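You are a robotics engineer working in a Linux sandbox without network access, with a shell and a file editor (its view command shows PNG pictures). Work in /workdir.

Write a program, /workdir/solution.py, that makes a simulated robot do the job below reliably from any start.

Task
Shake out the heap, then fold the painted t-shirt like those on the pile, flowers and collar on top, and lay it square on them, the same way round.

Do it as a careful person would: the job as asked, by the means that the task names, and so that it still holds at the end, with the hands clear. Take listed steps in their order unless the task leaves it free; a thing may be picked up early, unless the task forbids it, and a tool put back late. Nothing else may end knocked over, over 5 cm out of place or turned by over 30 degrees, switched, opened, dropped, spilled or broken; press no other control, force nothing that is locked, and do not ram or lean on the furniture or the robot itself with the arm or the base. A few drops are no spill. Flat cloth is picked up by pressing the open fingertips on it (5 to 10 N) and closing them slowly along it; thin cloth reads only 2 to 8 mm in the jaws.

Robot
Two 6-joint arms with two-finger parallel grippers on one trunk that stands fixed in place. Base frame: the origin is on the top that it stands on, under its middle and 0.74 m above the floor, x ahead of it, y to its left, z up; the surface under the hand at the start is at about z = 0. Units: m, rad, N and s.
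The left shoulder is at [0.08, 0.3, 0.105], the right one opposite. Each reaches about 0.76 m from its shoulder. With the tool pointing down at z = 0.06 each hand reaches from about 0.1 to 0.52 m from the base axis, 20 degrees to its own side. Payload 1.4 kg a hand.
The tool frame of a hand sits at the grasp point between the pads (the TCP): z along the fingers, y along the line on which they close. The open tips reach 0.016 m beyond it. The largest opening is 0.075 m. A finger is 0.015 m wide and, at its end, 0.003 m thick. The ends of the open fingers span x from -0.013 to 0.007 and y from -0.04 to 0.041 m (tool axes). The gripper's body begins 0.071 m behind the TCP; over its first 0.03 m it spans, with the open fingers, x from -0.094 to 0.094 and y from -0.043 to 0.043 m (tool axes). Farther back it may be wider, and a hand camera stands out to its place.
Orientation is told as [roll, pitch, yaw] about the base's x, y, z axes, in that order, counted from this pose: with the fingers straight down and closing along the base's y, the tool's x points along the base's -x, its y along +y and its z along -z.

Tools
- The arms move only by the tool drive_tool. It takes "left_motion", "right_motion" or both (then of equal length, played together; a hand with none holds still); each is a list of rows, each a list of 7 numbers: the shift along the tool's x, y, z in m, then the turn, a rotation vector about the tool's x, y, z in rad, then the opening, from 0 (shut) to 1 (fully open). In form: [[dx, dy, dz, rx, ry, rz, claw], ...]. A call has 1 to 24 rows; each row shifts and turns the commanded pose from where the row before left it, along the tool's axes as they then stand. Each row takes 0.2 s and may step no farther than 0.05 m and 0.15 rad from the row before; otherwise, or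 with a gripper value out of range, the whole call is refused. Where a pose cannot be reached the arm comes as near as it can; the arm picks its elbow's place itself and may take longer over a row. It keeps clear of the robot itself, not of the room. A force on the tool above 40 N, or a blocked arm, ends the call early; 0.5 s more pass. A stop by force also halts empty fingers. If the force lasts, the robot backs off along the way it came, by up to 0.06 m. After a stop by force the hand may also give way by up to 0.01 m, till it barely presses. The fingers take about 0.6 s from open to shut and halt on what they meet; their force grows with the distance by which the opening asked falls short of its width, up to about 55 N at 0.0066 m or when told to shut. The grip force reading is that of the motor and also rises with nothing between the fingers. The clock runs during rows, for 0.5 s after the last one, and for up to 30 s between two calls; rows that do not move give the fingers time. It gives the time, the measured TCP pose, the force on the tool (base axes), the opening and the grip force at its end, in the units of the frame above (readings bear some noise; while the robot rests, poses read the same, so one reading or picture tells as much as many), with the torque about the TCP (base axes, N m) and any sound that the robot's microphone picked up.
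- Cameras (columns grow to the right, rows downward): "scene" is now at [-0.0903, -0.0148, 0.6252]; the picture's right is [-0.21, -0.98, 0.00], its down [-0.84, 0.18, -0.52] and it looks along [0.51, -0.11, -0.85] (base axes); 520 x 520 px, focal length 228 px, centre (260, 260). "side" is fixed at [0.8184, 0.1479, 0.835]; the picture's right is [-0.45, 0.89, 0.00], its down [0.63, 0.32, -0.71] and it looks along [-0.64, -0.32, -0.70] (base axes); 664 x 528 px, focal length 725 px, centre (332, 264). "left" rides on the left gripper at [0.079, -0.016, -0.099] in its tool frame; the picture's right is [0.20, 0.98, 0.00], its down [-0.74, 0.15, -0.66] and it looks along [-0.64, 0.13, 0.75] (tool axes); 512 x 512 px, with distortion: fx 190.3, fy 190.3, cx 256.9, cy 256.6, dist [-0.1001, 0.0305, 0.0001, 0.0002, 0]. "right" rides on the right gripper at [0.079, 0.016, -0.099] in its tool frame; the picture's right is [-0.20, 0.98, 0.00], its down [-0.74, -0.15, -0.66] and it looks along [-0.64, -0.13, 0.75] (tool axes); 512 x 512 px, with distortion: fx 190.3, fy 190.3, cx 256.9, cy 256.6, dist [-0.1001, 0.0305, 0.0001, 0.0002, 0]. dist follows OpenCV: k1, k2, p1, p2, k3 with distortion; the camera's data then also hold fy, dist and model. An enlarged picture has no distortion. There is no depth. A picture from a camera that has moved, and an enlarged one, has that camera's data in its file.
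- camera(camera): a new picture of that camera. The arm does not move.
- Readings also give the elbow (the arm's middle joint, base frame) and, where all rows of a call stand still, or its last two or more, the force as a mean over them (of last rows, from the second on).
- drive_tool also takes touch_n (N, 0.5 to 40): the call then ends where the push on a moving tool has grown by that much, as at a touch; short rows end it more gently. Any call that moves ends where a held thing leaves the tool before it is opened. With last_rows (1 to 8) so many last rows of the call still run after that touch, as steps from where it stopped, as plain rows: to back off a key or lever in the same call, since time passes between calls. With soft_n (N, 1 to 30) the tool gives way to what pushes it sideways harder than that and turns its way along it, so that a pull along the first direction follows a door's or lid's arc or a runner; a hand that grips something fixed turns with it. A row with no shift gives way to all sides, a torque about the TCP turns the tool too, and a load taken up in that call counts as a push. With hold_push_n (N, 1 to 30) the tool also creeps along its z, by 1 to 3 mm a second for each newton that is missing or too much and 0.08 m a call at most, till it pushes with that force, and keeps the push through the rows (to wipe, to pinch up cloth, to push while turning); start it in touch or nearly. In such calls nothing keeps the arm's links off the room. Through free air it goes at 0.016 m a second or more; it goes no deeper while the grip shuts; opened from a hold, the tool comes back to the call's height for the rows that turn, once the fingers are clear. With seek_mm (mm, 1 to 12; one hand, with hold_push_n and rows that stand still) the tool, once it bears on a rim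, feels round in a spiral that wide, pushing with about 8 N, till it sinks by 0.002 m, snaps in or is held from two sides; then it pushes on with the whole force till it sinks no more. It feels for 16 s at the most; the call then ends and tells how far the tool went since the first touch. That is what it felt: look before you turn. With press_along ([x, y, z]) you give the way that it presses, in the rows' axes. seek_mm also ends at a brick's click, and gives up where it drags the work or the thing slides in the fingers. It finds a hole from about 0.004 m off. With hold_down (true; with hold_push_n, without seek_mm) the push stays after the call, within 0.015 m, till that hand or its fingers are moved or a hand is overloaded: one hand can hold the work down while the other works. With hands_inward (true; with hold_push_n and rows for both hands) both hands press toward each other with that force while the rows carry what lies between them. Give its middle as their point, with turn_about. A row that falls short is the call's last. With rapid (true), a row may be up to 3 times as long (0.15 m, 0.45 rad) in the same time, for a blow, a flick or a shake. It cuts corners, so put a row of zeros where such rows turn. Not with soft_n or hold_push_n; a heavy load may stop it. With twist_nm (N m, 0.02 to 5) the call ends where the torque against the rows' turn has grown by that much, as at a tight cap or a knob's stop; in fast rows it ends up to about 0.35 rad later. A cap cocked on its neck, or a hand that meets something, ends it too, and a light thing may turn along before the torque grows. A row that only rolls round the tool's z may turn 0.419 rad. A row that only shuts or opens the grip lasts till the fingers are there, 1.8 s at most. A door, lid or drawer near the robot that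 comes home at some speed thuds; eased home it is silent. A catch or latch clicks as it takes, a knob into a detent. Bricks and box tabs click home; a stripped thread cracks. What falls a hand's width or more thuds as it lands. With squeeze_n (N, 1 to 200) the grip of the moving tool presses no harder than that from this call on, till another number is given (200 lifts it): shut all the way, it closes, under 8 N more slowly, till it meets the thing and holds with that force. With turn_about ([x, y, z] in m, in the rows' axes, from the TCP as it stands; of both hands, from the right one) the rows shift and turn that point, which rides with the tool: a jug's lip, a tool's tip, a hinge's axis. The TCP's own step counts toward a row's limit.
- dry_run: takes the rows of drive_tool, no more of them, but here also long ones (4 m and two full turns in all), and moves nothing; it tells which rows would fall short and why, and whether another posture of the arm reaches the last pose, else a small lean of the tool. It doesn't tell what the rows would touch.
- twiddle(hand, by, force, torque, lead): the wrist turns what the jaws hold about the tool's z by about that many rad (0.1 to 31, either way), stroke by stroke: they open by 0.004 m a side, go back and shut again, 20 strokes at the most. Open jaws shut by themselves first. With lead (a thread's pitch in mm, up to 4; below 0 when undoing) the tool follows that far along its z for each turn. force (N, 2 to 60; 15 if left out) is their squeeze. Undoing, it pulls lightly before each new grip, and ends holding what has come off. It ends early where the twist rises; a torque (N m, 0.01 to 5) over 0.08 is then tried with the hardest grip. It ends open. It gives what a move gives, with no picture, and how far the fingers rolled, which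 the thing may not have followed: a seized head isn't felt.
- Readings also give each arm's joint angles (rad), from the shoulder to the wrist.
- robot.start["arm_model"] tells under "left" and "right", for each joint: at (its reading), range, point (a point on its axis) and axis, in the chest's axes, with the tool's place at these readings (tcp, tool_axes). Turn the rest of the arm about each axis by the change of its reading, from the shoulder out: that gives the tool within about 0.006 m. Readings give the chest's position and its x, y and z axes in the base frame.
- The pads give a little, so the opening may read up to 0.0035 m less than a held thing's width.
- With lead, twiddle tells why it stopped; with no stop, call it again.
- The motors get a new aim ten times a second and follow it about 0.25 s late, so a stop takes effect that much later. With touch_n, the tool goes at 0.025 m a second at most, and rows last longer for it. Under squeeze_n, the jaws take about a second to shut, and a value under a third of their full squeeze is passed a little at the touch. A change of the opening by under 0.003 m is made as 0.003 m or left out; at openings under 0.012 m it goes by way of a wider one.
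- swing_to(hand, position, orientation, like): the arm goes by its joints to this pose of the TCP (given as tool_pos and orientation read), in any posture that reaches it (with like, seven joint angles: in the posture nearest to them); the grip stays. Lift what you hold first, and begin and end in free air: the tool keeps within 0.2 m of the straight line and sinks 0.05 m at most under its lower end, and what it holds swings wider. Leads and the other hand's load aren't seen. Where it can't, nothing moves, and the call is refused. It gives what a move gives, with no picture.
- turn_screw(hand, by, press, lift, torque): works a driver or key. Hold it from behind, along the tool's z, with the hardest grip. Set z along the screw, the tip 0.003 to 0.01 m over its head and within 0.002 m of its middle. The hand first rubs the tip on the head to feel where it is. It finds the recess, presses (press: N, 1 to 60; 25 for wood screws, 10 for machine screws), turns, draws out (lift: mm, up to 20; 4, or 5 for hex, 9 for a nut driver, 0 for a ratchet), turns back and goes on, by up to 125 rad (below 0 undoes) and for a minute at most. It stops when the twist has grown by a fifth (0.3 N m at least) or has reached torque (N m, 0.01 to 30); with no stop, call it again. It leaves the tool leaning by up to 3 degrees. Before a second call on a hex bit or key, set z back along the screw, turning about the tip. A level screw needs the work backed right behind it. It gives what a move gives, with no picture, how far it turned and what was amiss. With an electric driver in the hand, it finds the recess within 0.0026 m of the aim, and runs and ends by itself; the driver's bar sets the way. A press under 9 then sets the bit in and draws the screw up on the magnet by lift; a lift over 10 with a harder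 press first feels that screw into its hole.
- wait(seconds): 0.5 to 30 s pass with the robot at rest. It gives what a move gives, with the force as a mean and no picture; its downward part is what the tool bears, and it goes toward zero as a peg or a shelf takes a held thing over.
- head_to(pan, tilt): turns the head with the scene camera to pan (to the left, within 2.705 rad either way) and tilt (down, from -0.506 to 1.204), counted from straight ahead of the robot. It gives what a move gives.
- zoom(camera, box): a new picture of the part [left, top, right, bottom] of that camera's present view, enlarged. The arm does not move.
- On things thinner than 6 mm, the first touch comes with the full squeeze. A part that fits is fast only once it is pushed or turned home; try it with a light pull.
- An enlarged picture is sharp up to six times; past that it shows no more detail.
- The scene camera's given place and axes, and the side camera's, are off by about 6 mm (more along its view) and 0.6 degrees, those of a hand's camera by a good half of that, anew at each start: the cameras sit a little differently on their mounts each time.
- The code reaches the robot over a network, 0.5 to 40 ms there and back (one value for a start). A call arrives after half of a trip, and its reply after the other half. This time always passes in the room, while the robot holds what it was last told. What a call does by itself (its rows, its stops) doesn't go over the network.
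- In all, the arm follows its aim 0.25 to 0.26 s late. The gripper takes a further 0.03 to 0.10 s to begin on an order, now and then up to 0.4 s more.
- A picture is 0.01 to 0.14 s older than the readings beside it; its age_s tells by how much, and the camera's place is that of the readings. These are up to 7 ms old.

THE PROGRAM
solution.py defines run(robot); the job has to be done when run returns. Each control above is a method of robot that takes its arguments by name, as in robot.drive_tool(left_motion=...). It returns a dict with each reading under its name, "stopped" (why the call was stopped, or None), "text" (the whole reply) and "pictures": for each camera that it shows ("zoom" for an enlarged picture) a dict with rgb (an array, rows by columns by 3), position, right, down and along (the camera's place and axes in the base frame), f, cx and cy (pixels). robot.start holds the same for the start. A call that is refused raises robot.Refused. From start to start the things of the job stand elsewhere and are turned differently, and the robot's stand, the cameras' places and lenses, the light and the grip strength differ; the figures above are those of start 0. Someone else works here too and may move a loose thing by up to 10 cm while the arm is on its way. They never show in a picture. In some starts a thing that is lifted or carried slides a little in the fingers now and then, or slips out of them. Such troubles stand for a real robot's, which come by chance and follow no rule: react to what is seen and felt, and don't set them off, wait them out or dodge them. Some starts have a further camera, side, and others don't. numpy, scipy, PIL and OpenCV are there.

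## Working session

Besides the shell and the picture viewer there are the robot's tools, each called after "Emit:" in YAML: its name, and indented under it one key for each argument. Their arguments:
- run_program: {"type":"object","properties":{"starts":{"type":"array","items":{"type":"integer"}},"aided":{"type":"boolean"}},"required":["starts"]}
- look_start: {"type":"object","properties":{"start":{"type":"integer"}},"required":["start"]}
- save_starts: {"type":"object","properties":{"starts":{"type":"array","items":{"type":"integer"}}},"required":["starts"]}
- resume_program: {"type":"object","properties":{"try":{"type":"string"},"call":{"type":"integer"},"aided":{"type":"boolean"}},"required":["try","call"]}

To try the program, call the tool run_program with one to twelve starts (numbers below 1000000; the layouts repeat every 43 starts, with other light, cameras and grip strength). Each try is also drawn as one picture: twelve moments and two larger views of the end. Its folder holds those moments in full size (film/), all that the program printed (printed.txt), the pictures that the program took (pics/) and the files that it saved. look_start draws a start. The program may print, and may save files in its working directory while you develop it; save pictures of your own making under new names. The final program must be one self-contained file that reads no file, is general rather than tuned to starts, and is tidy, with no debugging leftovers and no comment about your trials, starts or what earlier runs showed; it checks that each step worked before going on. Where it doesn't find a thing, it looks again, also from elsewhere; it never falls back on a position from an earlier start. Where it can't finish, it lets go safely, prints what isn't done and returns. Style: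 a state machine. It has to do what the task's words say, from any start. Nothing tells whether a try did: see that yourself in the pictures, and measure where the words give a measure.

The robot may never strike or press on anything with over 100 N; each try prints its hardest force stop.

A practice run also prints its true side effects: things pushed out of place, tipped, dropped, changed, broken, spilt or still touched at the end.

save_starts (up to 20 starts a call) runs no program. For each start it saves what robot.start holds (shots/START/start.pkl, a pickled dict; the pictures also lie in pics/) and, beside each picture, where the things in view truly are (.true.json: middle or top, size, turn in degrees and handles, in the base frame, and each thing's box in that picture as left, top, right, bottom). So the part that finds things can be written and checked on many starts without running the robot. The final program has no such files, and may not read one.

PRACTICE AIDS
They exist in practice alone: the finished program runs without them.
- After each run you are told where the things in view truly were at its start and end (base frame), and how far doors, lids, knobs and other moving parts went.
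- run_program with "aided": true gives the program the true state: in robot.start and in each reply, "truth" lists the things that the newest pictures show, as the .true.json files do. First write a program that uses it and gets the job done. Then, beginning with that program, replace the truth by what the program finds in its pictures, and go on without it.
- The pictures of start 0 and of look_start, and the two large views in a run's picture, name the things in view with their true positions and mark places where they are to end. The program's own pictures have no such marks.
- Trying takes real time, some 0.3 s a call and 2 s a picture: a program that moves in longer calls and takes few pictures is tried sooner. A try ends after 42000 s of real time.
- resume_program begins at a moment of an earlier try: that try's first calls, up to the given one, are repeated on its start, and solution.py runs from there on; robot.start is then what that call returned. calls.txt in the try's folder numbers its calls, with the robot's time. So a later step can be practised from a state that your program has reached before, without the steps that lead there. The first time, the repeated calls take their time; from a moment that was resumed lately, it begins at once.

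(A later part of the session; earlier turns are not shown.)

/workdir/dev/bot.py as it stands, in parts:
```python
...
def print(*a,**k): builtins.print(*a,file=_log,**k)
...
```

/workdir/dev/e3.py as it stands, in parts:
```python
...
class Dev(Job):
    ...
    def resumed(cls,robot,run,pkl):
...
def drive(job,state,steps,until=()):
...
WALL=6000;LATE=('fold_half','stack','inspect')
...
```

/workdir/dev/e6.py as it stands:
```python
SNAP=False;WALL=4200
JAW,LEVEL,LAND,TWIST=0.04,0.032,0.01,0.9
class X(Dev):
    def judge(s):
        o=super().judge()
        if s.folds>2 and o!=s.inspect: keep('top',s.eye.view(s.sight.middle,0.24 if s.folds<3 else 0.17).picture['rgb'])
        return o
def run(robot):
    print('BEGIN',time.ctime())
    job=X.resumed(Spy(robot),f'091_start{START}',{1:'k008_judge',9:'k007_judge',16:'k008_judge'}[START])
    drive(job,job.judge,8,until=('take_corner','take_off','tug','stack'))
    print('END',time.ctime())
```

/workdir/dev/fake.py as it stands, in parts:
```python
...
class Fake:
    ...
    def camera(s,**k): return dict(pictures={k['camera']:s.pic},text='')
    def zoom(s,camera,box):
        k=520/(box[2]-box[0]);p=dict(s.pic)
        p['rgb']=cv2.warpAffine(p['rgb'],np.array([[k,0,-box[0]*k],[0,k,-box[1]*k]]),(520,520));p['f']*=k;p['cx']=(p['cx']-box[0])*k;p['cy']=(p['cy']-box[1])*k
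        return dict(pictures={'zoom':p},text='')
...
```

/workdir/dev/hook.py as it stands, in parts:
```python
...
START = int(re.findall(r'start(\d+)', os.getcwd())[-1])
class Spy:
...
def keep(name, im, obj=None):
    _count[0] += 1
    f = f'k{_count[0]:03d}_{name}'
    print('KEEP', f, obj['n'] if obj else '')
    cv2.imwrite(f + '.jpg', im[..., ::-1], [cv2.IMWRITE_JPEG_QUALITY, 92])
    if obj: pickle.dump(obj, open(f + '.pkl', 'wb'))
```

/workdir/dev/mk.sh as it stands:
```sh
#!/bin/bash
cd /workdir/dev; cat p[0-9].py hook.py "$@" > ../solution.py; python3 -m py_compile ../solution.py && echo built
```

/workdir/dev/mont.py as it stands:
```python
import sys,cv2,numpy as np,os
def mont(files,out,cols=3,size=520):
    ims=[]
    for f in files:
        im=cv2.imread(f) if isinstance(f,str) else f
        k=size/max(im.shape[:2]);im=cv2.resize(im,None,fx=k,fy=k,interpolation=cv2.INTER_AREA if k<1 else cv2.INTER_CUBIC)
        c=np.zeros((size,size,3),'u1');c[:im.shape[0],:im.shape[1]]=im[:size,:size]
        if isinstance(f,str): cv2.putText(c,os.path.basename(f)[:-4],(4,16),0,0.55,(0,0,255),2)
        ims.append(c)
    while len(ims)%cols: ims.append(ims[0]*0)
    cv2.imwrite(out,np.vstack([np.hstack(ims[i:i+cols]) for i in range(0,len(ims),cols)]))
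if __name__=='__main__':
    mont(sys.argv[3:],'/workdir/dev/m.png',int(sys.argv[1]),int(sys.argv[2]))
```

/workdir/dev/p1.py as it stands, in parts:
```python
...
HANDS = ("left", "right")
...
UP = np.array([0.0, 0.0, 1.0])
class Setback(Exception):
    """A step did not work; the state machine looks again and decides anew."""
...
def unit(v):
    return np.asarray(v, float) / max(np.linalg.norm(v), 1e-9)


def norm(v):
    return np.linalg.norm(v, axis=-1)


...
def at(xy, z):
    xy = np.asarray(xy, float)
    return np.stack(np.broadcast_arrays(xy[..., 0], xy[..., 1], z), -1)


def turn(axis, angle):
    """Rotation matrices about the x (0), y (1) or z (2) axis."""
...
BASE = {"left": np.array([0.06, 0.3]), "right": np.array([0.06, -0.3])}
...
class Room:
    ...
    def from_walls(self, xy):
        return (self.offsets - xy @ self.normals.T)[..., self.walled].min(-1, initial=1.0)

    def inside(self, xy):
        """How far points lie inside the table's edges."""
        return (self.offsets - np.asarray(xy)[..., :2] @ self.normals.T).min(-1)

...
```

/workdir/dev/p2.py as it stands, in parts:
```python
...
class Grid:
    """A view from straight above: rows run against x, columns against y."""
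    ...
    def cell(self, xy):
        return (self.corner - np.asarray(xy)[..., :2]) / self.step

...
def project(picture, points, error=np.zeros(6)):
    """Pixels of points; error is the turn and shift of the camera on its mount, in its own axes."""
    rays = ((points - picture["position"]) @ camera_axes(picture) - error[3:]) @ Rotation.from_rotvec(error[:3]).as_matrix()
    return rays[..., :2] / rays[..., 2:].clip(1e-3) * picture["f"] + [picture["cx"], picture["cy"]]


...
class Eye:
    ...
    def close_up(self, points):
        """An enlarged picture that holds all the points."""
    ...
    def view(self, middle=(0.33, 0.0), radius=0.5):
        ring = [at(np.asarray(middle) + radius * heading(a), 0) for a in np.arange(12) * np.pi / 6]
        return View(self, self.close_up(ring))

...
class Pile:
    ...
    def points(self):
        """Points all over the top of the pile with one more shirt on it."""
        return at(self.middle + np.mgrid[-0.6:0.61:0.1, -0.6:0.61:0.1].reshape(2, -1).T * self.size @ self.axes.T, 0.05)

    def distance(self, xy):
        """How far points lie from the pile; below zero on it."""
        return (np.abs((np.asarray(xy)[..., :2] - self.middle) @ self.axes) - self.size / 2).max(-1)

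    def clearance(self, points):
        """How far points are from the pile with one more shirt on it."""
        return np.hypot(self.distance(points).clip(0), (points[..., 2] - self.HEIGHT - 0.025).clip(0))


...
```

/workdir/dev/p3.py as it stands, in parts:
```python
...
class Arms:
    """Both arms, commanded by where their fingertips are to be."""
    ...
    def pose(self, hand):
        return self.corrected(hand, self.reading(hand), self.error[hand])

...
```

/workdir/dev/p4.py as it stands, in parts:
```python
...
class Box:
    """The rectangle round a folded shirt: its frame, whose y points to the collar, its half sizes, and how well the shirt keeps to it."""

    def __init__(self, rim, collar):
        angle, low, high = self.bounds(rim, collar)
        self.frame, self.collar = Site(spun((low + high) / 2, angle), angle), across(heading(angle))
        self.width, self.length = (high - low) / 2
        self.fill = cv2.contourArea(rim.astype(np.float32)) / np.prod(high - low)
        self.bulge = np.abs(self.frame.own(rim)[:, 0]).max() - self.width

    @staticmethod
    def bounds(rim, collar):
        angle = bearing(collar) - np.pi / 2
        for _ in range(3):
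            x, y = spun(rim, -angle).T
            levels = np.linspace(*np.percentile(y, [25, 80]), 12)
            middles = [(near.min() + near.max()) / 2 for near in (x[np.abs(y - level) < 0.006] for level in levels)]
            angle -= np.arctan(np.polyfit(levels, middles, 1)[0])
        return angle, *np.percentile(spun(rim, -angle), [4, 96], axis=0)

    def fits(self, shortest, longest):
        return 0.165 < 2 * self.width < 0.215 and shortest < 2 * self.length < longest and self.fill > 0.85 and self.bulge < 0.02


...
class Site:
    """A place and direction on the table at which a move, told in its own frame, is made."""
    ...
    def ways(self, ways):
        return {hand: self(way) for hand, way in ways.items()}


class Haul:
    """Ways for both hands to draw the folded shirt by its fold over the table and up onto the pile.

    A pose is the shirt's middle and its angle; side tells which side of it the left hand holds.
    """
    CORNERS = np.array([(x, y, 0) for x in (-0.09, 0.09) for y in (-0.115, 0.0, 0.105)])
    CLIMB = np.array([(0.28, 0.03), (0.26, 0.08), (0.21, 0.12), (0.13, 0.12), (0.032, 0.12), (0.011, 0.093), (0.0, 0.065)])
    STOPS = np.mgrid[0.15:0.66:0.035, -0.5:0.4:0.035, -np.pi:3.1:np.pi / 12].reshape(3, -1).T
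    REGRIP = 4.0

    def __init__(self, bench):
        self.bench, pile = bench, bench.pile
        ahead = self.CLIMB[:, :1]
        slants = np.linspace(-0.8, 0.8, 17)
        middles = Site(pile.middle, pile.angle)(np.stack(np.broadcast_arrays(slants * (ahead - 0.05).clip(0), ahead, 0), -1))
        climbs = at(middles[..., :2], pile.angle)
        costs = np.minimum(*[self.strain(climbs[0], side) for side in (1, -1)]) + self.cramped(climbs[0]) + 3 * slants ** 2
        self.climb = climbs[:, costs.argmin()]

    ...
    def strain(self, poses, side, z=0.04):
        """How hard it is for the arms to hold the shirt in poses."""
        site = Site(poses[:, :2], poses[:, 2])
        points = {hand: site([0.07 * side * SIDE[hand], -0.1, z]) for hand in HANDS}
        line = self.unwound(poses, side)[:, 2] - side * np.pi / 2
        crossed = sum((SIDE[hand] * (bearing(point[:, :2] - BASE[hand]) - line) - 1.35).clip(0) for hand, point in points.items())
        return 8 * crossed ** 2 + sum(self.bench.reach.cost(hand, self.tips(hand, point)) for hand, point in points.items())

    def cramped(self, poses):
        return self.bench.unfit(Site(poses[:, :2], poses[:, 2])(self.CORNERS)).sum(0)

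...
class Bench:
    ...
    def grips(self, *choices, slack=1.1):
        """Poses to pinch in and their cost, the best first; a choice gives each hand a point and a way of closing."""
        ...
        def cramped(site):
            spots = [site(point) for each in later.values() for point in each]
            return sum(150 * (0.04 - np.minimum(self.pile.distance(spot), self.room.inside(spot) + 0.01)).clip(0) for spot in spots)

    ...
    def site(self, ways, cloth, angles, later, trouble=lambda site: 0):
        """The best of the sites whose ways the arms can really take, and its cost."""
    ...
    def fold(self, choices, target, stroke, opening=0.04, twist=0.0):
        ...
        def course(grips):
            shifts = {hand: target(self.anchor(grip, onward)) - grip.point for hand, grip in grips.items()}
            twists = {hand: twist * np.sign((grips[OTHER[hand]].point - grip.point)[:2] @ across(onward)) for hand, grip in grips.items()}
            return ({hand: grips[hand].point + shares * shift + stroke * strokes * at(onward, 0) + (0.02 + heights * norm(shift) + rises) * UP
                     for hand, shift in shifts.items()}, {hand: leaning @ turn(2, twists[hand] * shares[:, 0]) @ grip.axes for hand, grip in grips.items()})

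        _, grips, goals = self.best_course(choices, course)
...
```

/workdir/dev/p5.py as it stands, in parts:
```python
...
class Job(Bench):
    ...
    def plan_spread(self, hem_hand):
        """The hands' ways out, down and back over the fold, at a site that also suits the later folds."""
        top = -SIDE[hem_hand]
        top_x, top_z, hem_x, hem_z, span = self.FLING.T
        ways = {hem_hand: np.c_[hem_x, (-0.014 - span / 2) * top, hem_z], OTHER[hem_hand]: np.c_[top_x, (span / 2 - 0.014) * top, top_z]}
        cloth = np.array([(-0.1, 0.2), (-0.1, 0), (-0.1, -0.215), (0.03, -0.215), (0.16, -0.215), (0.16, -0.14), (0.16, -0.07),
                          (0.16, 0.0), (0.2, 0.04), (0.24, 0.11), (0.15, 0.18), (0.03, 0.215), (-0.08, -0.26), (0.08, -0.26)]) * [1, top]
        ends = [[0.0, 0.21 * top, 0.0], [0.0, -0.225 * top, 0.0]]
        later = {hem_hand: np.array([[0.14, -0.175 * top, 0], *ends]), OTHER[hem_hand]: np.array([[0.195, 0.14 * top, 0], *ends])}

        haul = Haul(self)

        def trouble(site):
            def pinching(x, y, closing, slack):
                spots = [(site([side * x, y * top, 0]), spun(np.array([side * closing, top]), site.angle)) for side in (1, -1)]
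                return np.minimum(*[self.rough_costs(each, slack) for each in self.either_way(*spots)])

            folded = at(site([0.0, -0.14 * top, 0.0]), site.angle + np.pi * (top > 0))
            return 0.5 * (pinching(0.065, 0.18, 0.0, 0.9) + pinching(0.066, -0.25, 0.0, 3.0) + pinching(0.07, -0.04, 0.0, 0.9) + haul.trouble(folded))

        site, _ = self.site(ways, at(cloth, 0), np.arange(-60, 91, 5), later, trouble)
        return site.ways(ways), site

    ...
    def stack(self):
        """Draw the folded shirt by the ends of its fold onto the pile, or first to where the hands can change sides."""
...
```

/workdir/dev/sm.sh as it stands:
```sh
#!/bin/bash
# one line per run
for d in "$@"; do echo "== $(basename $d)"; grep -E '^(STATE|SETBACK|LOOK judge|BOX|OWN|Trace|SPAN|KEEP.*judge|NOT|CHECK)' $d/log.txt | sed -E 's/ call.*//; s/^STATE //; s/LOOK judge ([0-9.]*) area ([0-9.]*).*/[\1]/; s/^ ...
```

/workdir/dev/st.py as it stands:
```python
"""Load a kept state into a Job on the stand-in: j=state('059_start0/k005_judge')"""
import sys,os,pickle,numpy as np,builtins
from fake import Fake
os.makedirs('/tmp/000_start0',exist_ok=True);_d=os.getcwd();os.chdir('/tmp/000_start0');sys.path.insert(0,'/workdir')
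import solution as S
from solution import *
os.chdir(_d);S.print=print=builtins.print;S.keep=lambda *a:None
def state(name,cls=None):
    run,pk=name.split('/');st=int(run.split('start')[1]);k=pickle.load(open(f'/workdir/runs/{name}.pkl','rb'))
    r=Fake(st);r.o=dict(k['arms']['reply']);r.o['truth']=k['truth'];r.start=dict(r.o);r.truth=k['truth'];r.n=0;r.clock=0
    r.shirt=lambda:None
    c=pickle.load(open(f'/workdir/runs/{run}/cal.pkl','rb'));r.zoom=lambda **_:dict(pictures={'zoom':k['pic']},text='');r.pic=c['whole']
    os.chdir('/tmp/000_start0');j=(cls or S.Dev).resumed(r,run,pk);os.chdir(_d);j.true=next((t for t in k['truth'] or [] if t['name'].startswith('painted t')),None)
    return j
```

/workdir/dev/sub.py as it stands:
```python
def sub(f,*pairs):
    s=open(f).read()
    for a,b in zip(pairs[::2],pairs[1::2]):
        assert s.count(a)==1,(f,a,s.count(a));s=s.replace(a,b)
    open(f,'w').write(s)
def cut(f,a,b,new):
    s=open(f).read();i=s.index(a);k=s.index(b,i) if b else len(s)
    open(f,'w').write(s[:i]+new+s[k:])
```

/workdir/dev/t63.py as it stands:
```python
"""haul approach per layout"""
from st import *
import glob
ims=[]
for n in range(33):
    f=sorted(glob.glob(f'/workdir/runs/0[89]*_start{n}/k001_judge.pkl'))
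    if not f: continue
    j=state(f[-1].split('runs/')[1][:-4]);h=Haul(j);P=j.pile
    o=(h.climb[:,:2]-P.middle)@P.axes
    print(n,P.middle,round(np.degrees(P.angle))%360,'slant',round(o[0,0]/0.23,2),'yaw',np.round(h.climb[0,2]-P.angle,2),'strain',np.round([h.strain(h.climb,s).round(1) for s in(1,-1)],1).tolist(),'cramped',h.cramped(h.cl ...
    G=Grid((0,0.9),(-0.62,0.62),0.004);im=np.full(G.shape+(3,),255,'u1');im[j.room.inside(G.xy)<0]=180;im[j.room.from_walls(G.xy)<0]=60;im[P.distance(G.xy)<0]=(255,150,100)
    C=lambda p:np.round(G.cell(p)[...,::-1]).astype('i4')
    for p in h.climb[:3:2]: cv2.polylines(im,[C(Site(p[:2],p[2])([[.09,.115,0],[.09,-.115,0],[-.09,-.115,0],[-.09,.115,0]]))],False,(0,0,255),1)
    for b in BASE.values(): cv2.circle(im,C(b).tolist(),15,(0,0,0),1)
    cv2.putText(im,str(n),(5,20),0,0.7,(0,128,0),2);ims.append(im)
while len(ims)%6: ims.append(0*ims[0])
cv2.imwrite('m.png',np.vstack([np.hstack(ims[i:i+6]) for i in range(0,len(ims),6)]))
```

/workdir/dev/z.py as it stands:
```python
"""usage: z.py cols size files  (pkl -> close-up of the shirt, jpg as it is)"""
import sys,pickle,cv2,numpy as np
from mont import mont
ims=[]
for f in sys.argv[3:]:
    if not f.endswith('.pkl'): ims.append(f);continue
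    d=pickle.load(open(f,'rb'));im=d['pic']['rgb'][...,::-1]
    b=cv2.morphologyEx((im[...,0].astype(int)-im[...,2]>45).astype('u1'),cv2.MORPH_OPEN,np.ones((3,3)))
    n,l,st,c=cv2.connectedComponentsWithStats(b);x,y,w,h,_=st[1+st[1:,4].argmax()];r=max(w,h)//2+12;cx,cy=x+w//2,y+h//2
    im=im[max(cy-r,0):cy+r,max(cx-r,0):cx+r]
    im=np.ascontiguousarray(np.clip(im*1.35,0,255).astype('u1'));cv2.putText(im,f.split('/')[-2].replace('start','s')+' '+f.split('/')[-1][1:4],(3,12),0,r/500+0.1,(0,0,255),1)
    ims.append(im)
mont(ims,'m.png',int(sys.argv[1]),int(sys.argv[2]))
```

View /workdir/dev/m.png

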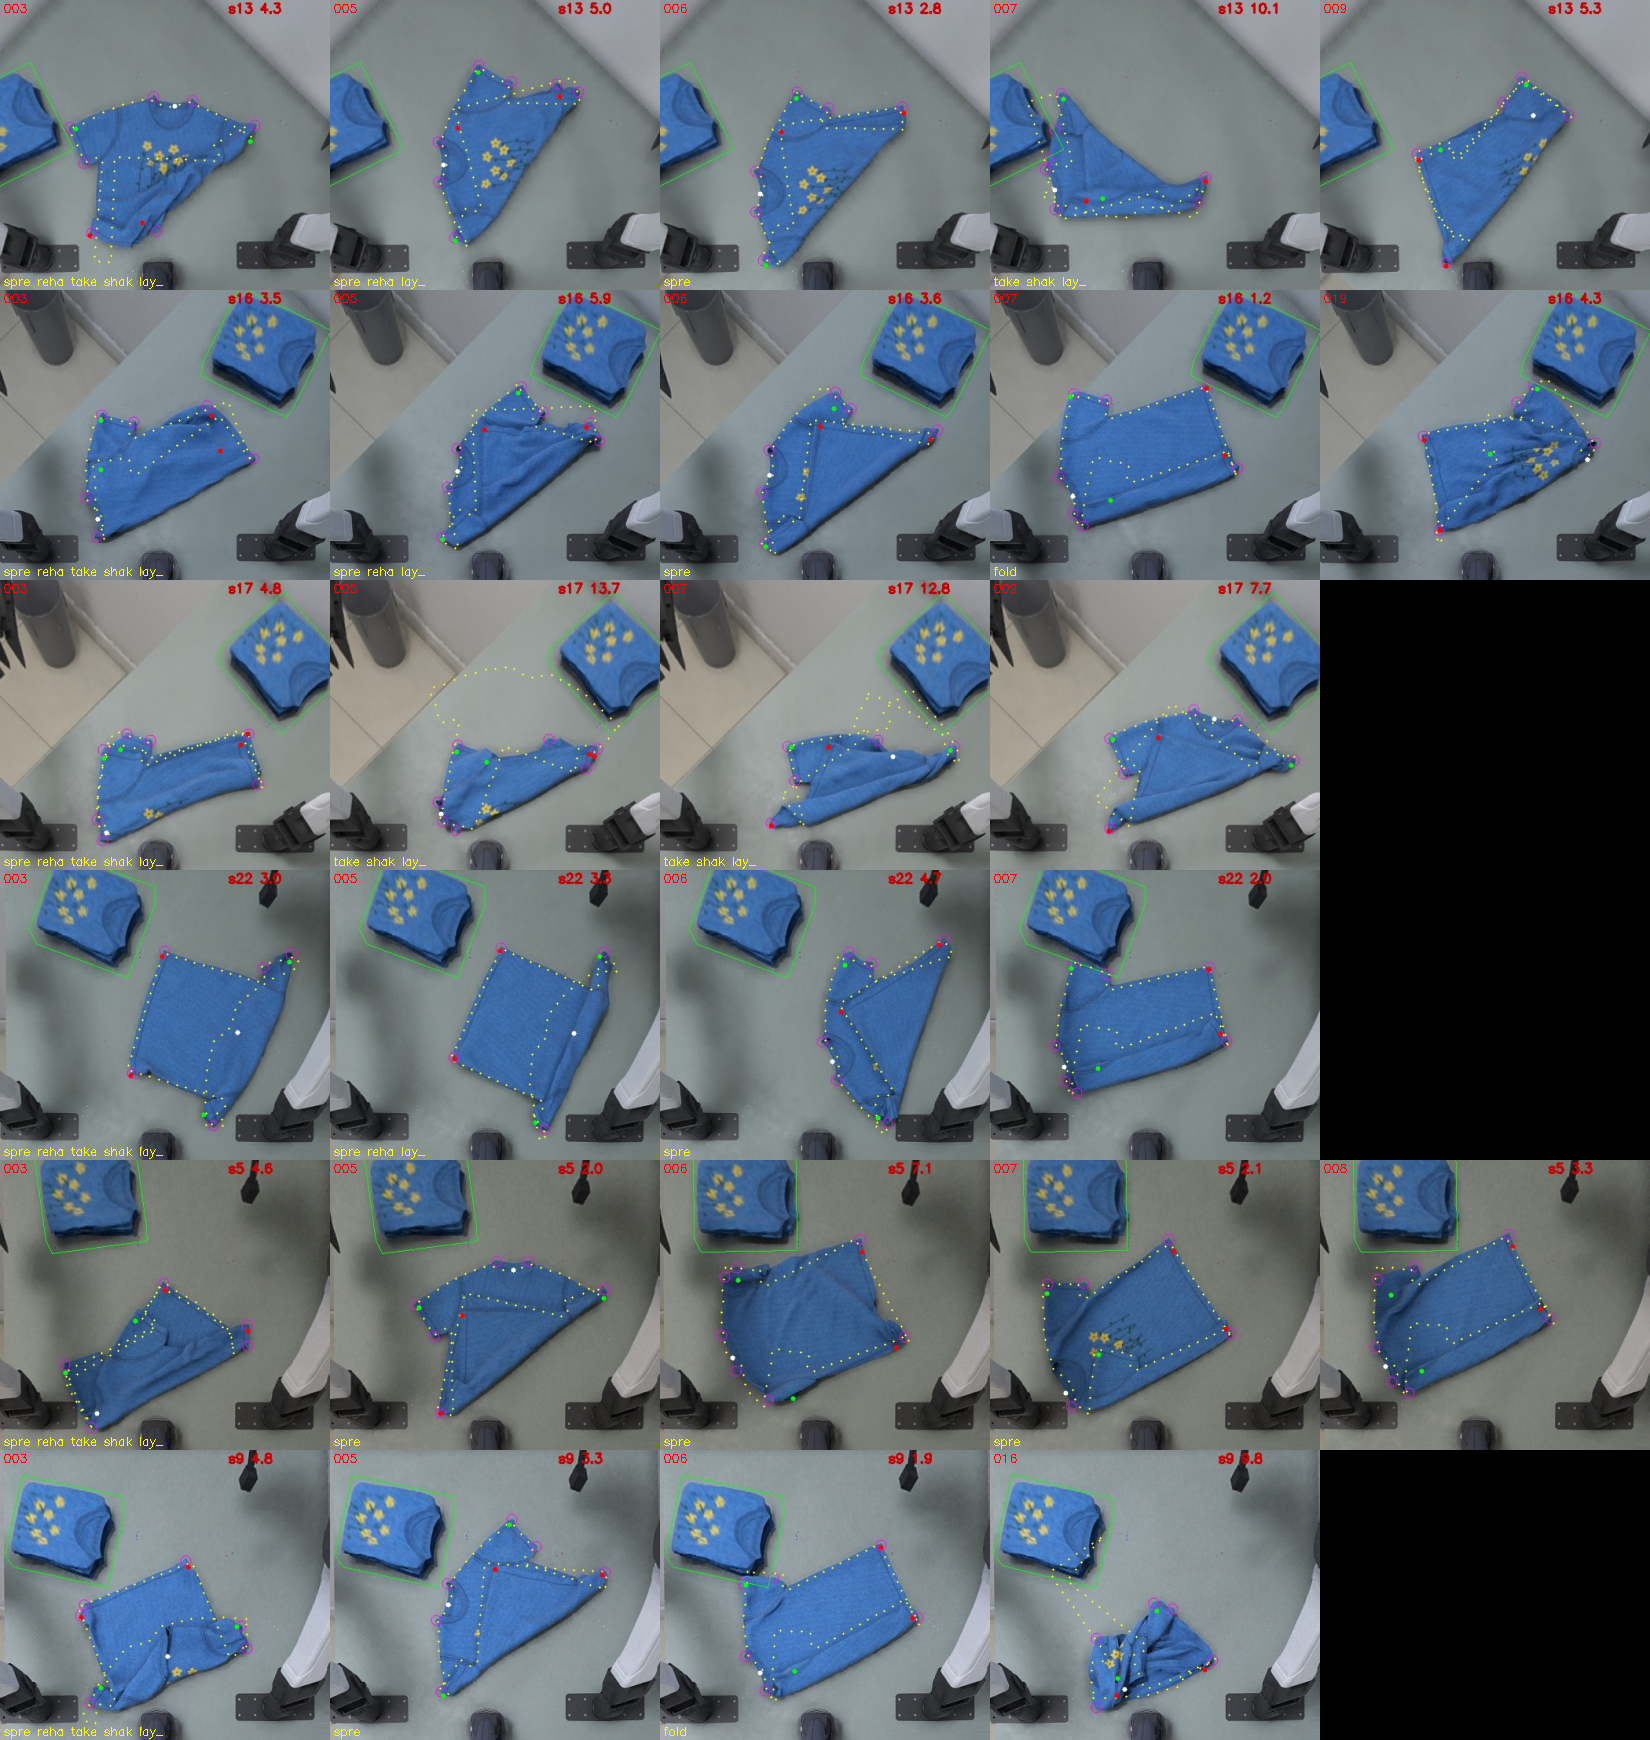

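```bash
cd /workdir/dev && cp p4.py old_p4d.txt && cp p5.py old_p5d.txt && cp p2.py old_p2d.txt && python3 - <<'E'
from sub import *
cut('p4.py','    CLIMB = np.array','    STOPS =','''    # The way up: the distance left to go, the fingertips' height, and the share left of a sideways offset, overshot to draw the tail in line.
    CLIMB = np.array([(0.28, 0.03, 1), (0.255, 0.09, 0.75), (0.2, 0.145, 0.25), (0.13, 0.145, -0.2), (0.034, 0.125, -0.15), (0.011, 0.093, 0), (0.0, 0.065, 0)])
''')
cut('p4.py','        ahead = self.CLIMB[:, :1]','    @staticmethod\n    def unwound','''        offsets = np.linspace(-0.16, 0.16, 17)
        middles = Site(pile.middle, pile.angle)(np.stack(np.broadcast_arrays(offsets * self.CLIMB[:, 2:], self.CLIMB[:, :1], 0), -1))
        climbs = at(middles[..., :2], pile.angle)
        strains = np.minimum(*[self.strain(climbs[0], side) for side in (1, -1)])
        self.climb = climbs[:, (strains + 0.5 * self.cramped(climbs[0]) + 30 * np.abs(offsets)).argmin()]

''')
sub('p4.py','''            return ({hand: grips[hand].point + shares * shift + stroke * strokes * at(onward, 0) + (0.02 + heights * norm(shift) + rises) * UP
                     for hand, shift in shifts.items()}, {hand: leaning @ turn(2, twists[hand] * shares[:, 0]) @ grip.axes for hand, grip in grips.items()})
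''','''            ways = {hand: grips[hand].point + shares * shift + stroke * strokes * at(onward, 0) + (0.02 + heights * norm(shift) + rises) * UP
                    for hand, shift in shifts.items()}
            return ({hand: self.pile.over(way) for hand, way in ways.items()},
                    {hand: leaning @ turn(2, twists[hand] * shares[:, 0]) @ grip.axes for hand, grip in grips.items()})
''')
sub('p2.py','''    def clearance(self, points):
        """How far points are from the pile''','''    def over(self, points):
        """The points, raised where fingertips would else run into the pile."""
        return at(points, np.maximum(points[..., 2], np.interp(self.distance(points), [0.025, 0.05], [self.HEIGHT + 0.025, 0])))

    def clearance(self, points):
        """How far points are from the pile''')
sub('p5.py','(-0.08, -0.26), (0.08, -0.26)','(-0.08, -0.29), (0.08, -0.29)','[0.0, -0.225 * top, 0.0]','[0.0, -0.245 * top, 0.0]','site([0.0, -0.14 * top, 0.0])','site([0.0, -0.155 * top, 0.0])','pinching(0.066, -0.25, 0.0, 3.0) + pinching(0.07, -0.04, 0.0, 0.9)','pinching(0.066, -0.265, 0.0, 3.0) + pinching(0.07, -0.055, 0.0, 0.9)')
E
./mk.sh e3.py e6.py; sed -i "s#'slant',round(o\[0,0\]/0.23,2)#'offset',round(o[0,0],2)#" t63.py; python3 t63.py
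```

```text
built
0 [ 0.593 -0.31 ] 146 offset 0.08 yaw 0.0 strain [[2.1, 2.3, 3.1, 3.5, 2.4, 1.8, 1.8], [6.6, 5.8, 6.2, 6.1, 6.5, 6.3, 6.4]] cramped [0.]
1 [ 0.51  -0.231] 154 offset 0.02 yaw 0.0 strain [[1.3, 1.1, 0.7, 0.4, 0.3, 0.2, 0.3], [6.0, 6.1, 6.2, 4.4, 2.2, 1.9, 1.8]] cramped [0.1]
2 [0.54  0.138] 163 offset 0.0 yaw 0.0 strain [[0.0, 0.1, 0.3, 0.5, 2.1, 3.1, 3.7], [0.3, 0.2, 0.2, 0.5, 1.5, 2.0, 2.3]] cramped [0.]
3 [0.558 0.184] 143 offset -0.0 yaw 0.0 strain [[0.0, 0.1, 0.3, 0.6, 3.9, 6.0, 6.0], [0.6, 0.8, 1.6, 2.8, 6.6, 8.7, 10.3]] cramped [0.]
4 [0.532 0.202] 192 offset -0.0 yaw 0.0 strain [[0.6, 0.7, 0.8, 1.9, 5.1, 6.0, 6.1], [0.4, 0.3, 0.3, 0.3, 0.6, 0.8, 1.0]] cramped [0.]
5 [0.6   0.162] 188 offset 0.02 yaw 0.0 strain [[0.7, 0.8, 1.5, 2.9, 6.0, 5.9, 6.0], [0.7, 0.7, 0.8, 1.0, 1.1, 1.4, 1.5]] cramped [0.9]
6 [0.515 0.154] 206 offset -0.0 yaw 0.0 strain [[1.0, 0.8, 0.7, 1.0, 1.8, 2.1, 2.2], [0.5, 0.4, 0.2, 0.1, 0.2, 0.3, 0.3]] cramped [0.3]
7 [ 0.482 -0.227] 107 offset -0.0 yaw 0.0 strain [[0.1, 0.1, 0.1, 0.2, 0.4, 0.5, 0.5], [1.8, 2.0, 2.7, 3.9, 6.7, 7.9, 8.6]] cramped [0.3]
8 [0.559 0.186] 203 offset 0.02 yaw 0.0 strain [[1.0, 1.3, 1.6, 2.7, 5.6, 6.0, 6.0], [0.6, 0.6, 0.5, 0.5, 0.5, 0.6, 0.6]] cramped [1.6]
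9 [0.492 0.225] 168 offset 0.0 yaw 0.0 strain [[0.1, 0.2, 0.3, 0.8, 3.6, 6.0, 6.0], [0.0, 0.0, 0.1, 0.6, 2.4, 3.3, 3.7]] cramped [0.]
10 [0.518 0.138] 207 offset 0.02 yaw 0.0 strain [[1.0, 0.9, 0.7, 0.8, 1.6, 1.7, 1.8], [0.5, 0.4, 0.2, 0.1, 0.2, 0.2, 0.2]] cramped [1.1]
11 [0.371 0.409] 229 offset 0.0 yaw 0.0 strain [[6.8, 5.9, 6.3, 6.1, 6.0, 6.2, 6.4], [0.5, 0.6, 0.6, 0.7, 1.9, 2.1, 2.4]] cramped [0.]
12 [0.571 0.205] 212 offset 0.1 yaw 0.0 strain [[1.2, 1.3, 2.5, 6.1, 6.0, 6.0, 6.1], [0.4, 0.4, 0.6, 0.8, 0.7, 0.6, 0.6]] cramped [2.8]
13 [0.378 0.368] 207 offset -0.0 yaw 0.0 strain [[1.1, 1.3, 2.2, 4.5, 6.2, 6.2, 6.3], [0.1, 0.2, 0.4, 0.6, 2.2, 3.0, 3.6]] cramped [0.]
14 [0.571 0.144] 189 offset -0.0 yaw 0.0 strain [[0.7, 0.7, 0.8, 1.3, 3.6, 5.0, 6.0], [0.7, 0.6, 0.4, 0.5, 0.6, 0.7, 0.7]] cramped [0.1]
16 [ 0.54  -0.263] 154 offset 0.04 yaw 0.0 strain [[2.2, 2.0, 1.5, 0.9, 0.6, 0.6, 0.6], [6.1, 6.1, 6.1, 6.1, 6.0, 4.3, 3.8]] cramped [0.1]
17 [ 0.487 -0.308] 131 offset 0.02 yaw 0.0 strain [[0.8, 0.9, 0.9, 0.9, 1.0, 0.9, 1.0], [6.0, 6.6, 6.7, 6.1, 6.4, 6.8, 6.7]] cramped [0.]
18 [ 0.614 -0.249] 136 offset 0.02 yaw 0.0 strain [[1.5, 1.3, 1.7, 1.6, 2.0, 2.0, 2.1], [6.2, 6.2, 6.2, 6.6, 7.0, 6.9, 7.1]] cramped [0.]
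19 [ 0.521 -0.262] 145 offset 0.02 yaw 0.0 strain [[1.2, 1.2, 0.8, 0.6, 0.5, 0.5, 0.5], [6.6, 6.1, 6.0, 6.1, 5.2, 4.4, 4.4]] cramped [0.]
20 [ 0.507 -0.161] 126 offset -0.0 yaw 0.0 strain [[0.1, 0.1, 0.1, 0.1, 0.2, 0.3, 0.4], [1.3, 1.4, 1.4, 1.9, 3.0, 3.5, 3.7]] cramped [0.]
21 [0.625 0.218] 184 offset -0.0 yaw 0.0 strain [[2.0, 2.1, 3.5, 6.6, 5.9, 6.0, 6.0], [1.1, 1.1, 1.0, 1.3, 3.3, 4.8, 5.8]] cramped [0.1]
22 [0.583 0.157] 160 offset 0.0 yaw 0.0 strain [[0.2, 0.2, 0.4, 1.0, 5.7, 6.1, 6.1], [0.3, 0.3, 0.5, 1.2, 3.3, 4.1, 4.8]] cramped [0.]
23 [ 0.534 -0.18 ] 129 offset -0.0 yaw 0.0 strain [[0.3, 0.2, 0.2, 0.2, 0.4, 0.5, 0.6], [2.5, 2.5, 2.4, 2.8, 3.8, 4.1, 4.4]] cramped [0.]
24 [0.547 0.156] 192 offset 0.0 yaw 0.0 strain [[0.6, 0.6, 0.7, 1.2, 2.8, 3.8, 4.4], [0.5, 0.5, 0.3, 0.3, 0.5, 0.5, 0.6]] cramped [0.1]
```

```bash
cd /workdir/dev && cat > t64.py <<'E'
"""draw haul routes with a trailing tail: t64.py name..."""
from st import *
Arms.play=S._play
ims=[]
S.print=lambda *a,**k:None
for n in sys.argv[1:]:
    j=state(n);j.state='judge';f=j.judge();P=j.pile
    got={}
    bc=j.best_course;plans=[]
    def best(*a):
        o=bc(*a);plans.append(o);return o
    j.best_course=best
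    def pinch(grips,opening=0.04):
        got['g']=next(p for p in plans if p[1] is grips);raise Setback('ok')
    j.pinch=pinch
    try: j.state='stack';j.stack()
    except Setback as e: msg=str(e)
    G=Grid((0,0.85),(-0.62,0.56),0.003);im=np.full(G.shape+(3,),255,'u1');im[j.room.inside(G.xy)<0]=180;im[j.room.from_walls(G.xy)<0]=60;im[P.distance(G.xy)<0]=(255,150,100)
    C=lambda p:np.round(G.cell(p)[...,::-1]).astype('i4')
    cv2.polylines(im,[C(j.sight.rim)],True,(200,0,0),1)
    if got:
        W=np.array([[g[h][0] for h in HANDS] for g in got['g'][2]]);head=W.mean(1)[:,:2]
        for w in W: cv2.polylines(im,[C(w)],False,(0,0,255),1);cv2.circle(im,C(w[0]).tolist(),3,(0,0,255),-1)
        out=[]
        for L in(0.1,0.15,0.2):
            t=head[0]+L*j.collar;T=[]
            for a,b in zip(head,head[1:]):
                for p in np.linspace(a,b,20): t=p+min(L,norm(t-p))*unit(t-p);T.append(t)
            o=(np.array([t,head[-1]])-P.middle)@P.axes;out.append(round((o[0,0]-o[1,0])/L*200))
            if L==0.15: cv2.polylines(im,[C(np.array(T))],False,(0,160,0),1)
        print(n,'cost',round(got['g'][0],1),'tries',len(plans),'tail',out,'end',((W[-1,:,:2]-P.middle)@P.axes).round(3).tolist())
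    else: print(n,msg)
    for b in BASE.values(): cv2.circle(im,C(b).tolist(),20,(0,0,0),1)
    cv2.putText(im,n,(5,20),0,0.5,(0,128,0),1);ims.append(im)
while len(ims)%4: ims.append(0*ims[0])
cv2.imwrite('m.png',np.vstack([np.hstack(ims[i:i+4]) for i in range(0,len(ims),4)]))
E
cat > packets.sh <<'E'
#!/bin/bash
# kept looks right after fold_half
cd /workdir/runs; for f in "$@"; do awk -v d=${f%/log.txt} '/^STATE fold_half/{a=1} /^SETBACK/{a=0} a&&/^KEEP.*judge/{print d"/"$2;a=0}' $f; done
E
chmod +x packets.sh; cd ../runs; L=$(../dev/packets.sh 08[89]*/log.txt 09*/log.txt); cd ../dev; echo $L
cp p4.py new4.txt; cp old_p4d.txt p4.py; ./mk.sh e3.py e6.py; cp new4.txt p4.py; python3 t64.py $L; cp m.png m1.png; ./mk.sh e3.py e6.py; python3 t64.py $L
```

```text
088_start9/k008_judge 089_start0/k010_judge 089_start12/k007_judge 089_start14/k014_judge 089_start18/k010_judge 089_start19/k011_judge 089_start21/k016_judge 089_start23/k009_judge 089_start3/k014_judge 091_start1/k010_judge 091_start16/k010_judge 091_start9/k009_judge 092_start1/k002_judge 093_start9/k002_judge
built
088_start9/k008_judge cost 3.7 tries 1 tail [-1, -8, -18] end [[-0.081, -0.108], [0.088, -0.086]]
089_start0/k010_judge cost 5.5 tries 1 tail [91, 141, 141] end [[0.092, -0.1], [-0.071, -0.093]]
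089_start12/k007_judge cost 5.3 tries 1 tail [89, 103, 103] end [[-0.063, -0.092], [0.075, -0.102]]
089_start14/k014_judge cost 4.1 tries 1 tail [43, 56, 56] end [[-0.071, -0.097], [0.084, -0.093]]
089_start18/k010_judge cost 7.1 tries 1 tail [53, 76, 70] end [[0.088, -0.097], [-0.067, -0.094]]
089_start19/k011_judge cost 6.3 tries 1 tail [85, 140, 114] end [[0.082, -0.098], [-0.069, -0.098]]
089_start21/k016_judge cost 4.9 tries 1 tail [36, 45, 46] end [[-0.06, -0.098], [0.077, -0.091]]
089_start23/k009_judge cost 2.0 tries 1 tail [42, 54, 44] end [[0.084, -0.096], [-0.073, -0.093]]
089_start3/k014_judge cost 1.1 tries 3 tail [-135, -148, -155] end [[0.025, 0.181], [0.139, 0.264]]
091_start1/k010_judge cost 6.7 tries 1 tail [85, 119, 88] end [[0.078, -0.1], [-0.068, -0.097]]
091_start16/k010_judge cost 7.2 tries 1 tail [93, 146, 121] end [[0.079, -0.1], [-0.066, -0.097]]
091_start9/k009_judge cost 4.2 tries 1 tail [1, -2, -8] end [[-0.07, -0.096], [0.076, -0.085]]
092_start1/k002_judge cost 3.9 tries 1 tail [94, 120, 99] end [[0.084, -0.099], [-0.074, -0.095]]
093_start9/k002_judge cost 5.0 tries 1 tail [1, -1, -6] end [[-0.07, -0.098], [0.076, -0.097]]
built
088_start9/k008_judge cost 3.7 tries 1 tail [-1, -8, -18] end [[-0.081, -0.108], [0.088, -0.086]]
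089_start0/k010_judge cost 6.2 tries 1 tail [41, 108, 139] end [[0.092, -0.1], [-0.071, -0.093]]
089_start12/k007_judge cost 6.0 tries 1 tail [24, 60, 75] end [[-0.063, -0.092], [0.075, -0.102]]
089_start14/k014_judge cost 5.3 tries 1 tail [25, 43, 48] end [[-0.071, -0.097], [0.084, -0.093]]
089_start18/k010_judge cost 7.8 tries 2 tail [25, 58, 63] end [[0.088, -0.097], [-0.067, -0.094]]
089_start19/k011_judge cost 7.1 tries 1 tail [42, 101, 114] end [[0.082, -0.098], [-0.069, -0.098]]
089_start21/k016_judge cost 5.9 tries 1 tail [18, 31, 35] end [[-0.06, -0.098], [0.077, -0.091]]
089_start23/k009_judge cost 2.2 tries 1 tail [23, 44, 40] end [[0.084, -0.096], [-0.073, -0.093]]
089_start3/k014_judge cost 1.1 tries 3 tail [-135, -148, -155] end [[0.025, 0.181], [0.139, 0.264]]
091_start1/k010_judge cost 7.6 tries 1 tail [48, 113, 83] end [[0.078, -0.1], [-0.068, -0.097]]
091_start16/k010_judge cost 8.5 tries 2 tail [50, 118, 121] end [[0.079, -0.1], [-0.066, -0.097]]
091_start9/k009_judge cost 4.8 tries 1 tail [1, -1, -8] end [[-0.07, -0.099], [0.076, -0.097]]
092_start1/k002_judge cost 4.0 tries 1 tail [44, 103, 95] end [[0.084, -0.099], [-0.074, -0.095]]
093_start9/k002_judge cost 5.1 tries 1 tail [1, -1, -6] end [[-0.07, -0.098], [0.076, -0.097]]
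```

View /workdir/dev/m.png

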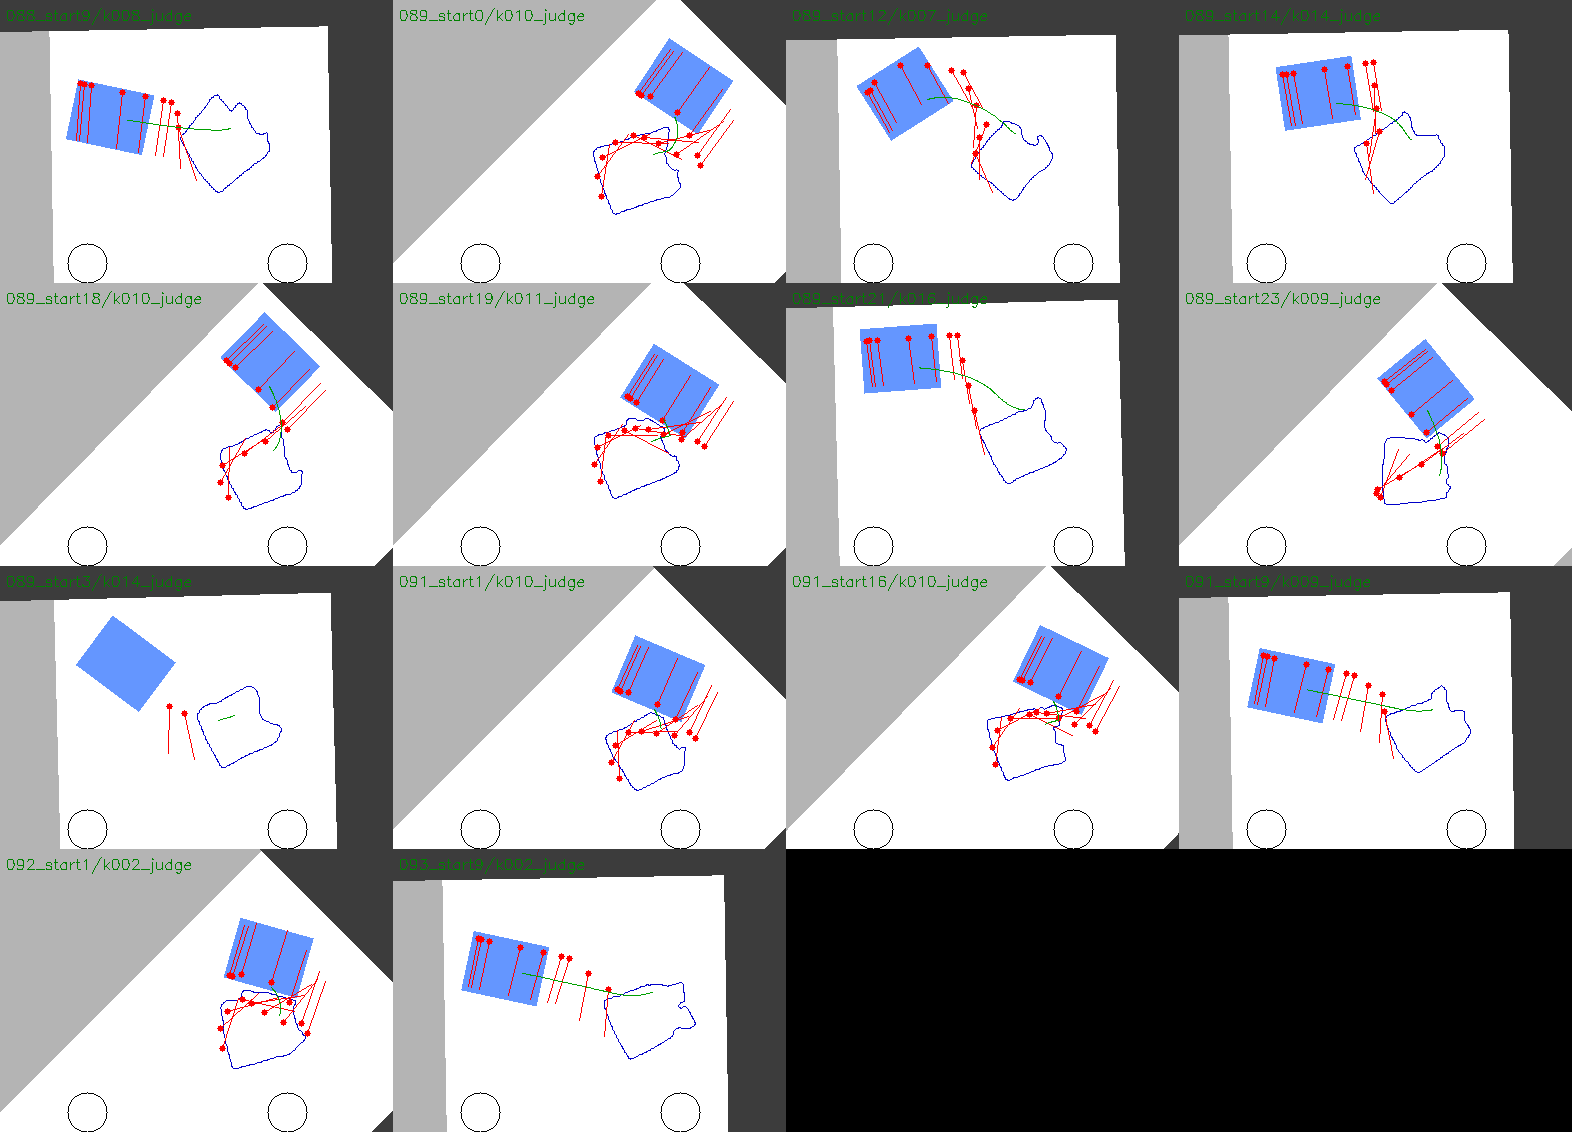

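```bash
cd /workdir/dev && cat > e6.py <<'E'
SNAP=False;WALL=4200
JAW,LEVEL,LAND,TWIST=0.04,0.04,0.01,0.9
class X(Dev):
    def judge(s):
        o=super().judge()
        if s.folds>2 and o!=s.inspect: keep('top',s.eye.view(s.sight.middle,0.24 if s.folds<3 else 0.17).picture['rgb']);return s.stack
        return o
    def shot(s):
        p=np.mean([s.arms.pose(h)[0] for h in HANDS],0);P=[at(p[:2]+[x,y],z) for x in(-.2,.2) for y in(-.22,.18) for z in(0,0.1)]
        keep('carry',s.eye.close_up(P)['rgb'])
        if 'side' in SIDECAM:
            c=SIDECAM['side'];q=project(c,np.array(P));keep('carry',s.robot.zoom(camera='side',box=[float(v) for v in(*q.min(0).clip(0),*np.minimum(q.max(0),c['rgb'].shape[1::-1]))])['pictures']['zoom']['rgb'])
    def stack(s):
        def move(*legs):
            if len(legs)<5: return Arms.move(s.arms,*legs)
            for part in(legs[:-3],legs[-3:]): Arms.move(s.arms,*part);s.shot()
        s.arms.move=move
        try: return super().stack()
        finally: del s.arms.move
SIDECAM={}
def run(robot):
    print('BEGIN',time.ctime())
    job=X.resumed(Spy(robot),f'091_start{START}',{1:'k008_judge',9:'k007_judge',16:'k008_judge'}[START])
    with suppress(robot.Refused): SIDECAM.update(robot.camera(camera='side')['pictures'])
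    drive(job,job.judge,8,until=('take_corner','take_off','tug'))
    print('END',time.ctime())
E
./mk.sh e3.py e6.py
```

```text
built
```

Emit:
resume_program:
  try: "091_start1"
  call: 165
  aided: true

```text
start 1: the program ran to its end; ended at 337 s after 38 calls; force stops 0; side effects: none; picture: runs/094_start1/film.png
truly, at the start (base frame, m): painted t-shirt middle [0.253, -0.017, 0.028], its own corners (two of the hem, then the upper outer ends) [[0.199, 0.02, 0.002], [0.199, -0.072, 0.002], [0.219, -0.107, 0.001], [0.238, 0.075, 0.001]], the middle of its top edge [0.341, -0.069, 0.002], 20% lying open; folded blue t-shirt middle [0.513, -0.234, 0.031], turned 154.0 degrees; folded blue t-shirt middle [0.516, -0.242, 0.01], turned 151.0 degrees
truly, at the end (base frame, m): painted t-shirt middle [0.508, -0.207, 0.057], its own corners (two of the hem, then the upper outer ends) [[0.565, -0.321, 0.052], [0.449, -0.275, 0.058], [0.437, -0.209, 0.069], [0.509, -0.265, 0.046]], the middle of its top edge [0.439, -0.291, 0.043], 28% lying open; folded blue t-shirt middle [0.513, -0.234, 0.031], turned 154.0 degrees; folded blue t-shirt middle [0.516, -0.242, 0.01], turned 151.0 degrees
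```

```bash
cd /workdir/dev; ./sm.sh ../runs/094_start1; R=../runs/094_start1; python3 z.py 4 450 $R/k*top.jpg $R/k*carry.jpg $R/k*inspect.jpg $R/k*relief.jpg
```

```text
== 094_start1
[5.5] k1@166 BOX [ 0.248 -0.032] 15.0 [0.191 0.423 0.947 0.003] fold_half [] k2@175 BOX [ 0.296 -0.209] -170.0 [0.193 0.217 0.854 0.002] stack inspect OWN corners [[-73, -117, 63], [104, -113, 51], [94, 89, 53], [-66, 87, 67]] neck [42, 84, 43] hem,cuffs [[-85, 55, 52], [40, 65, 58], [79, 11, 69], [-10, 30, 46]] top 0.089 est [4, -1, 0] CHECK flanks [[-95.0, 122.0], [-87.0, 105.0]] off [ 20. -22.  -0.   6.] bulge [13. 13.  8.  3.] [ 1.1  0.9  0.8 -0.1  0.9  1. ] REDO 
```

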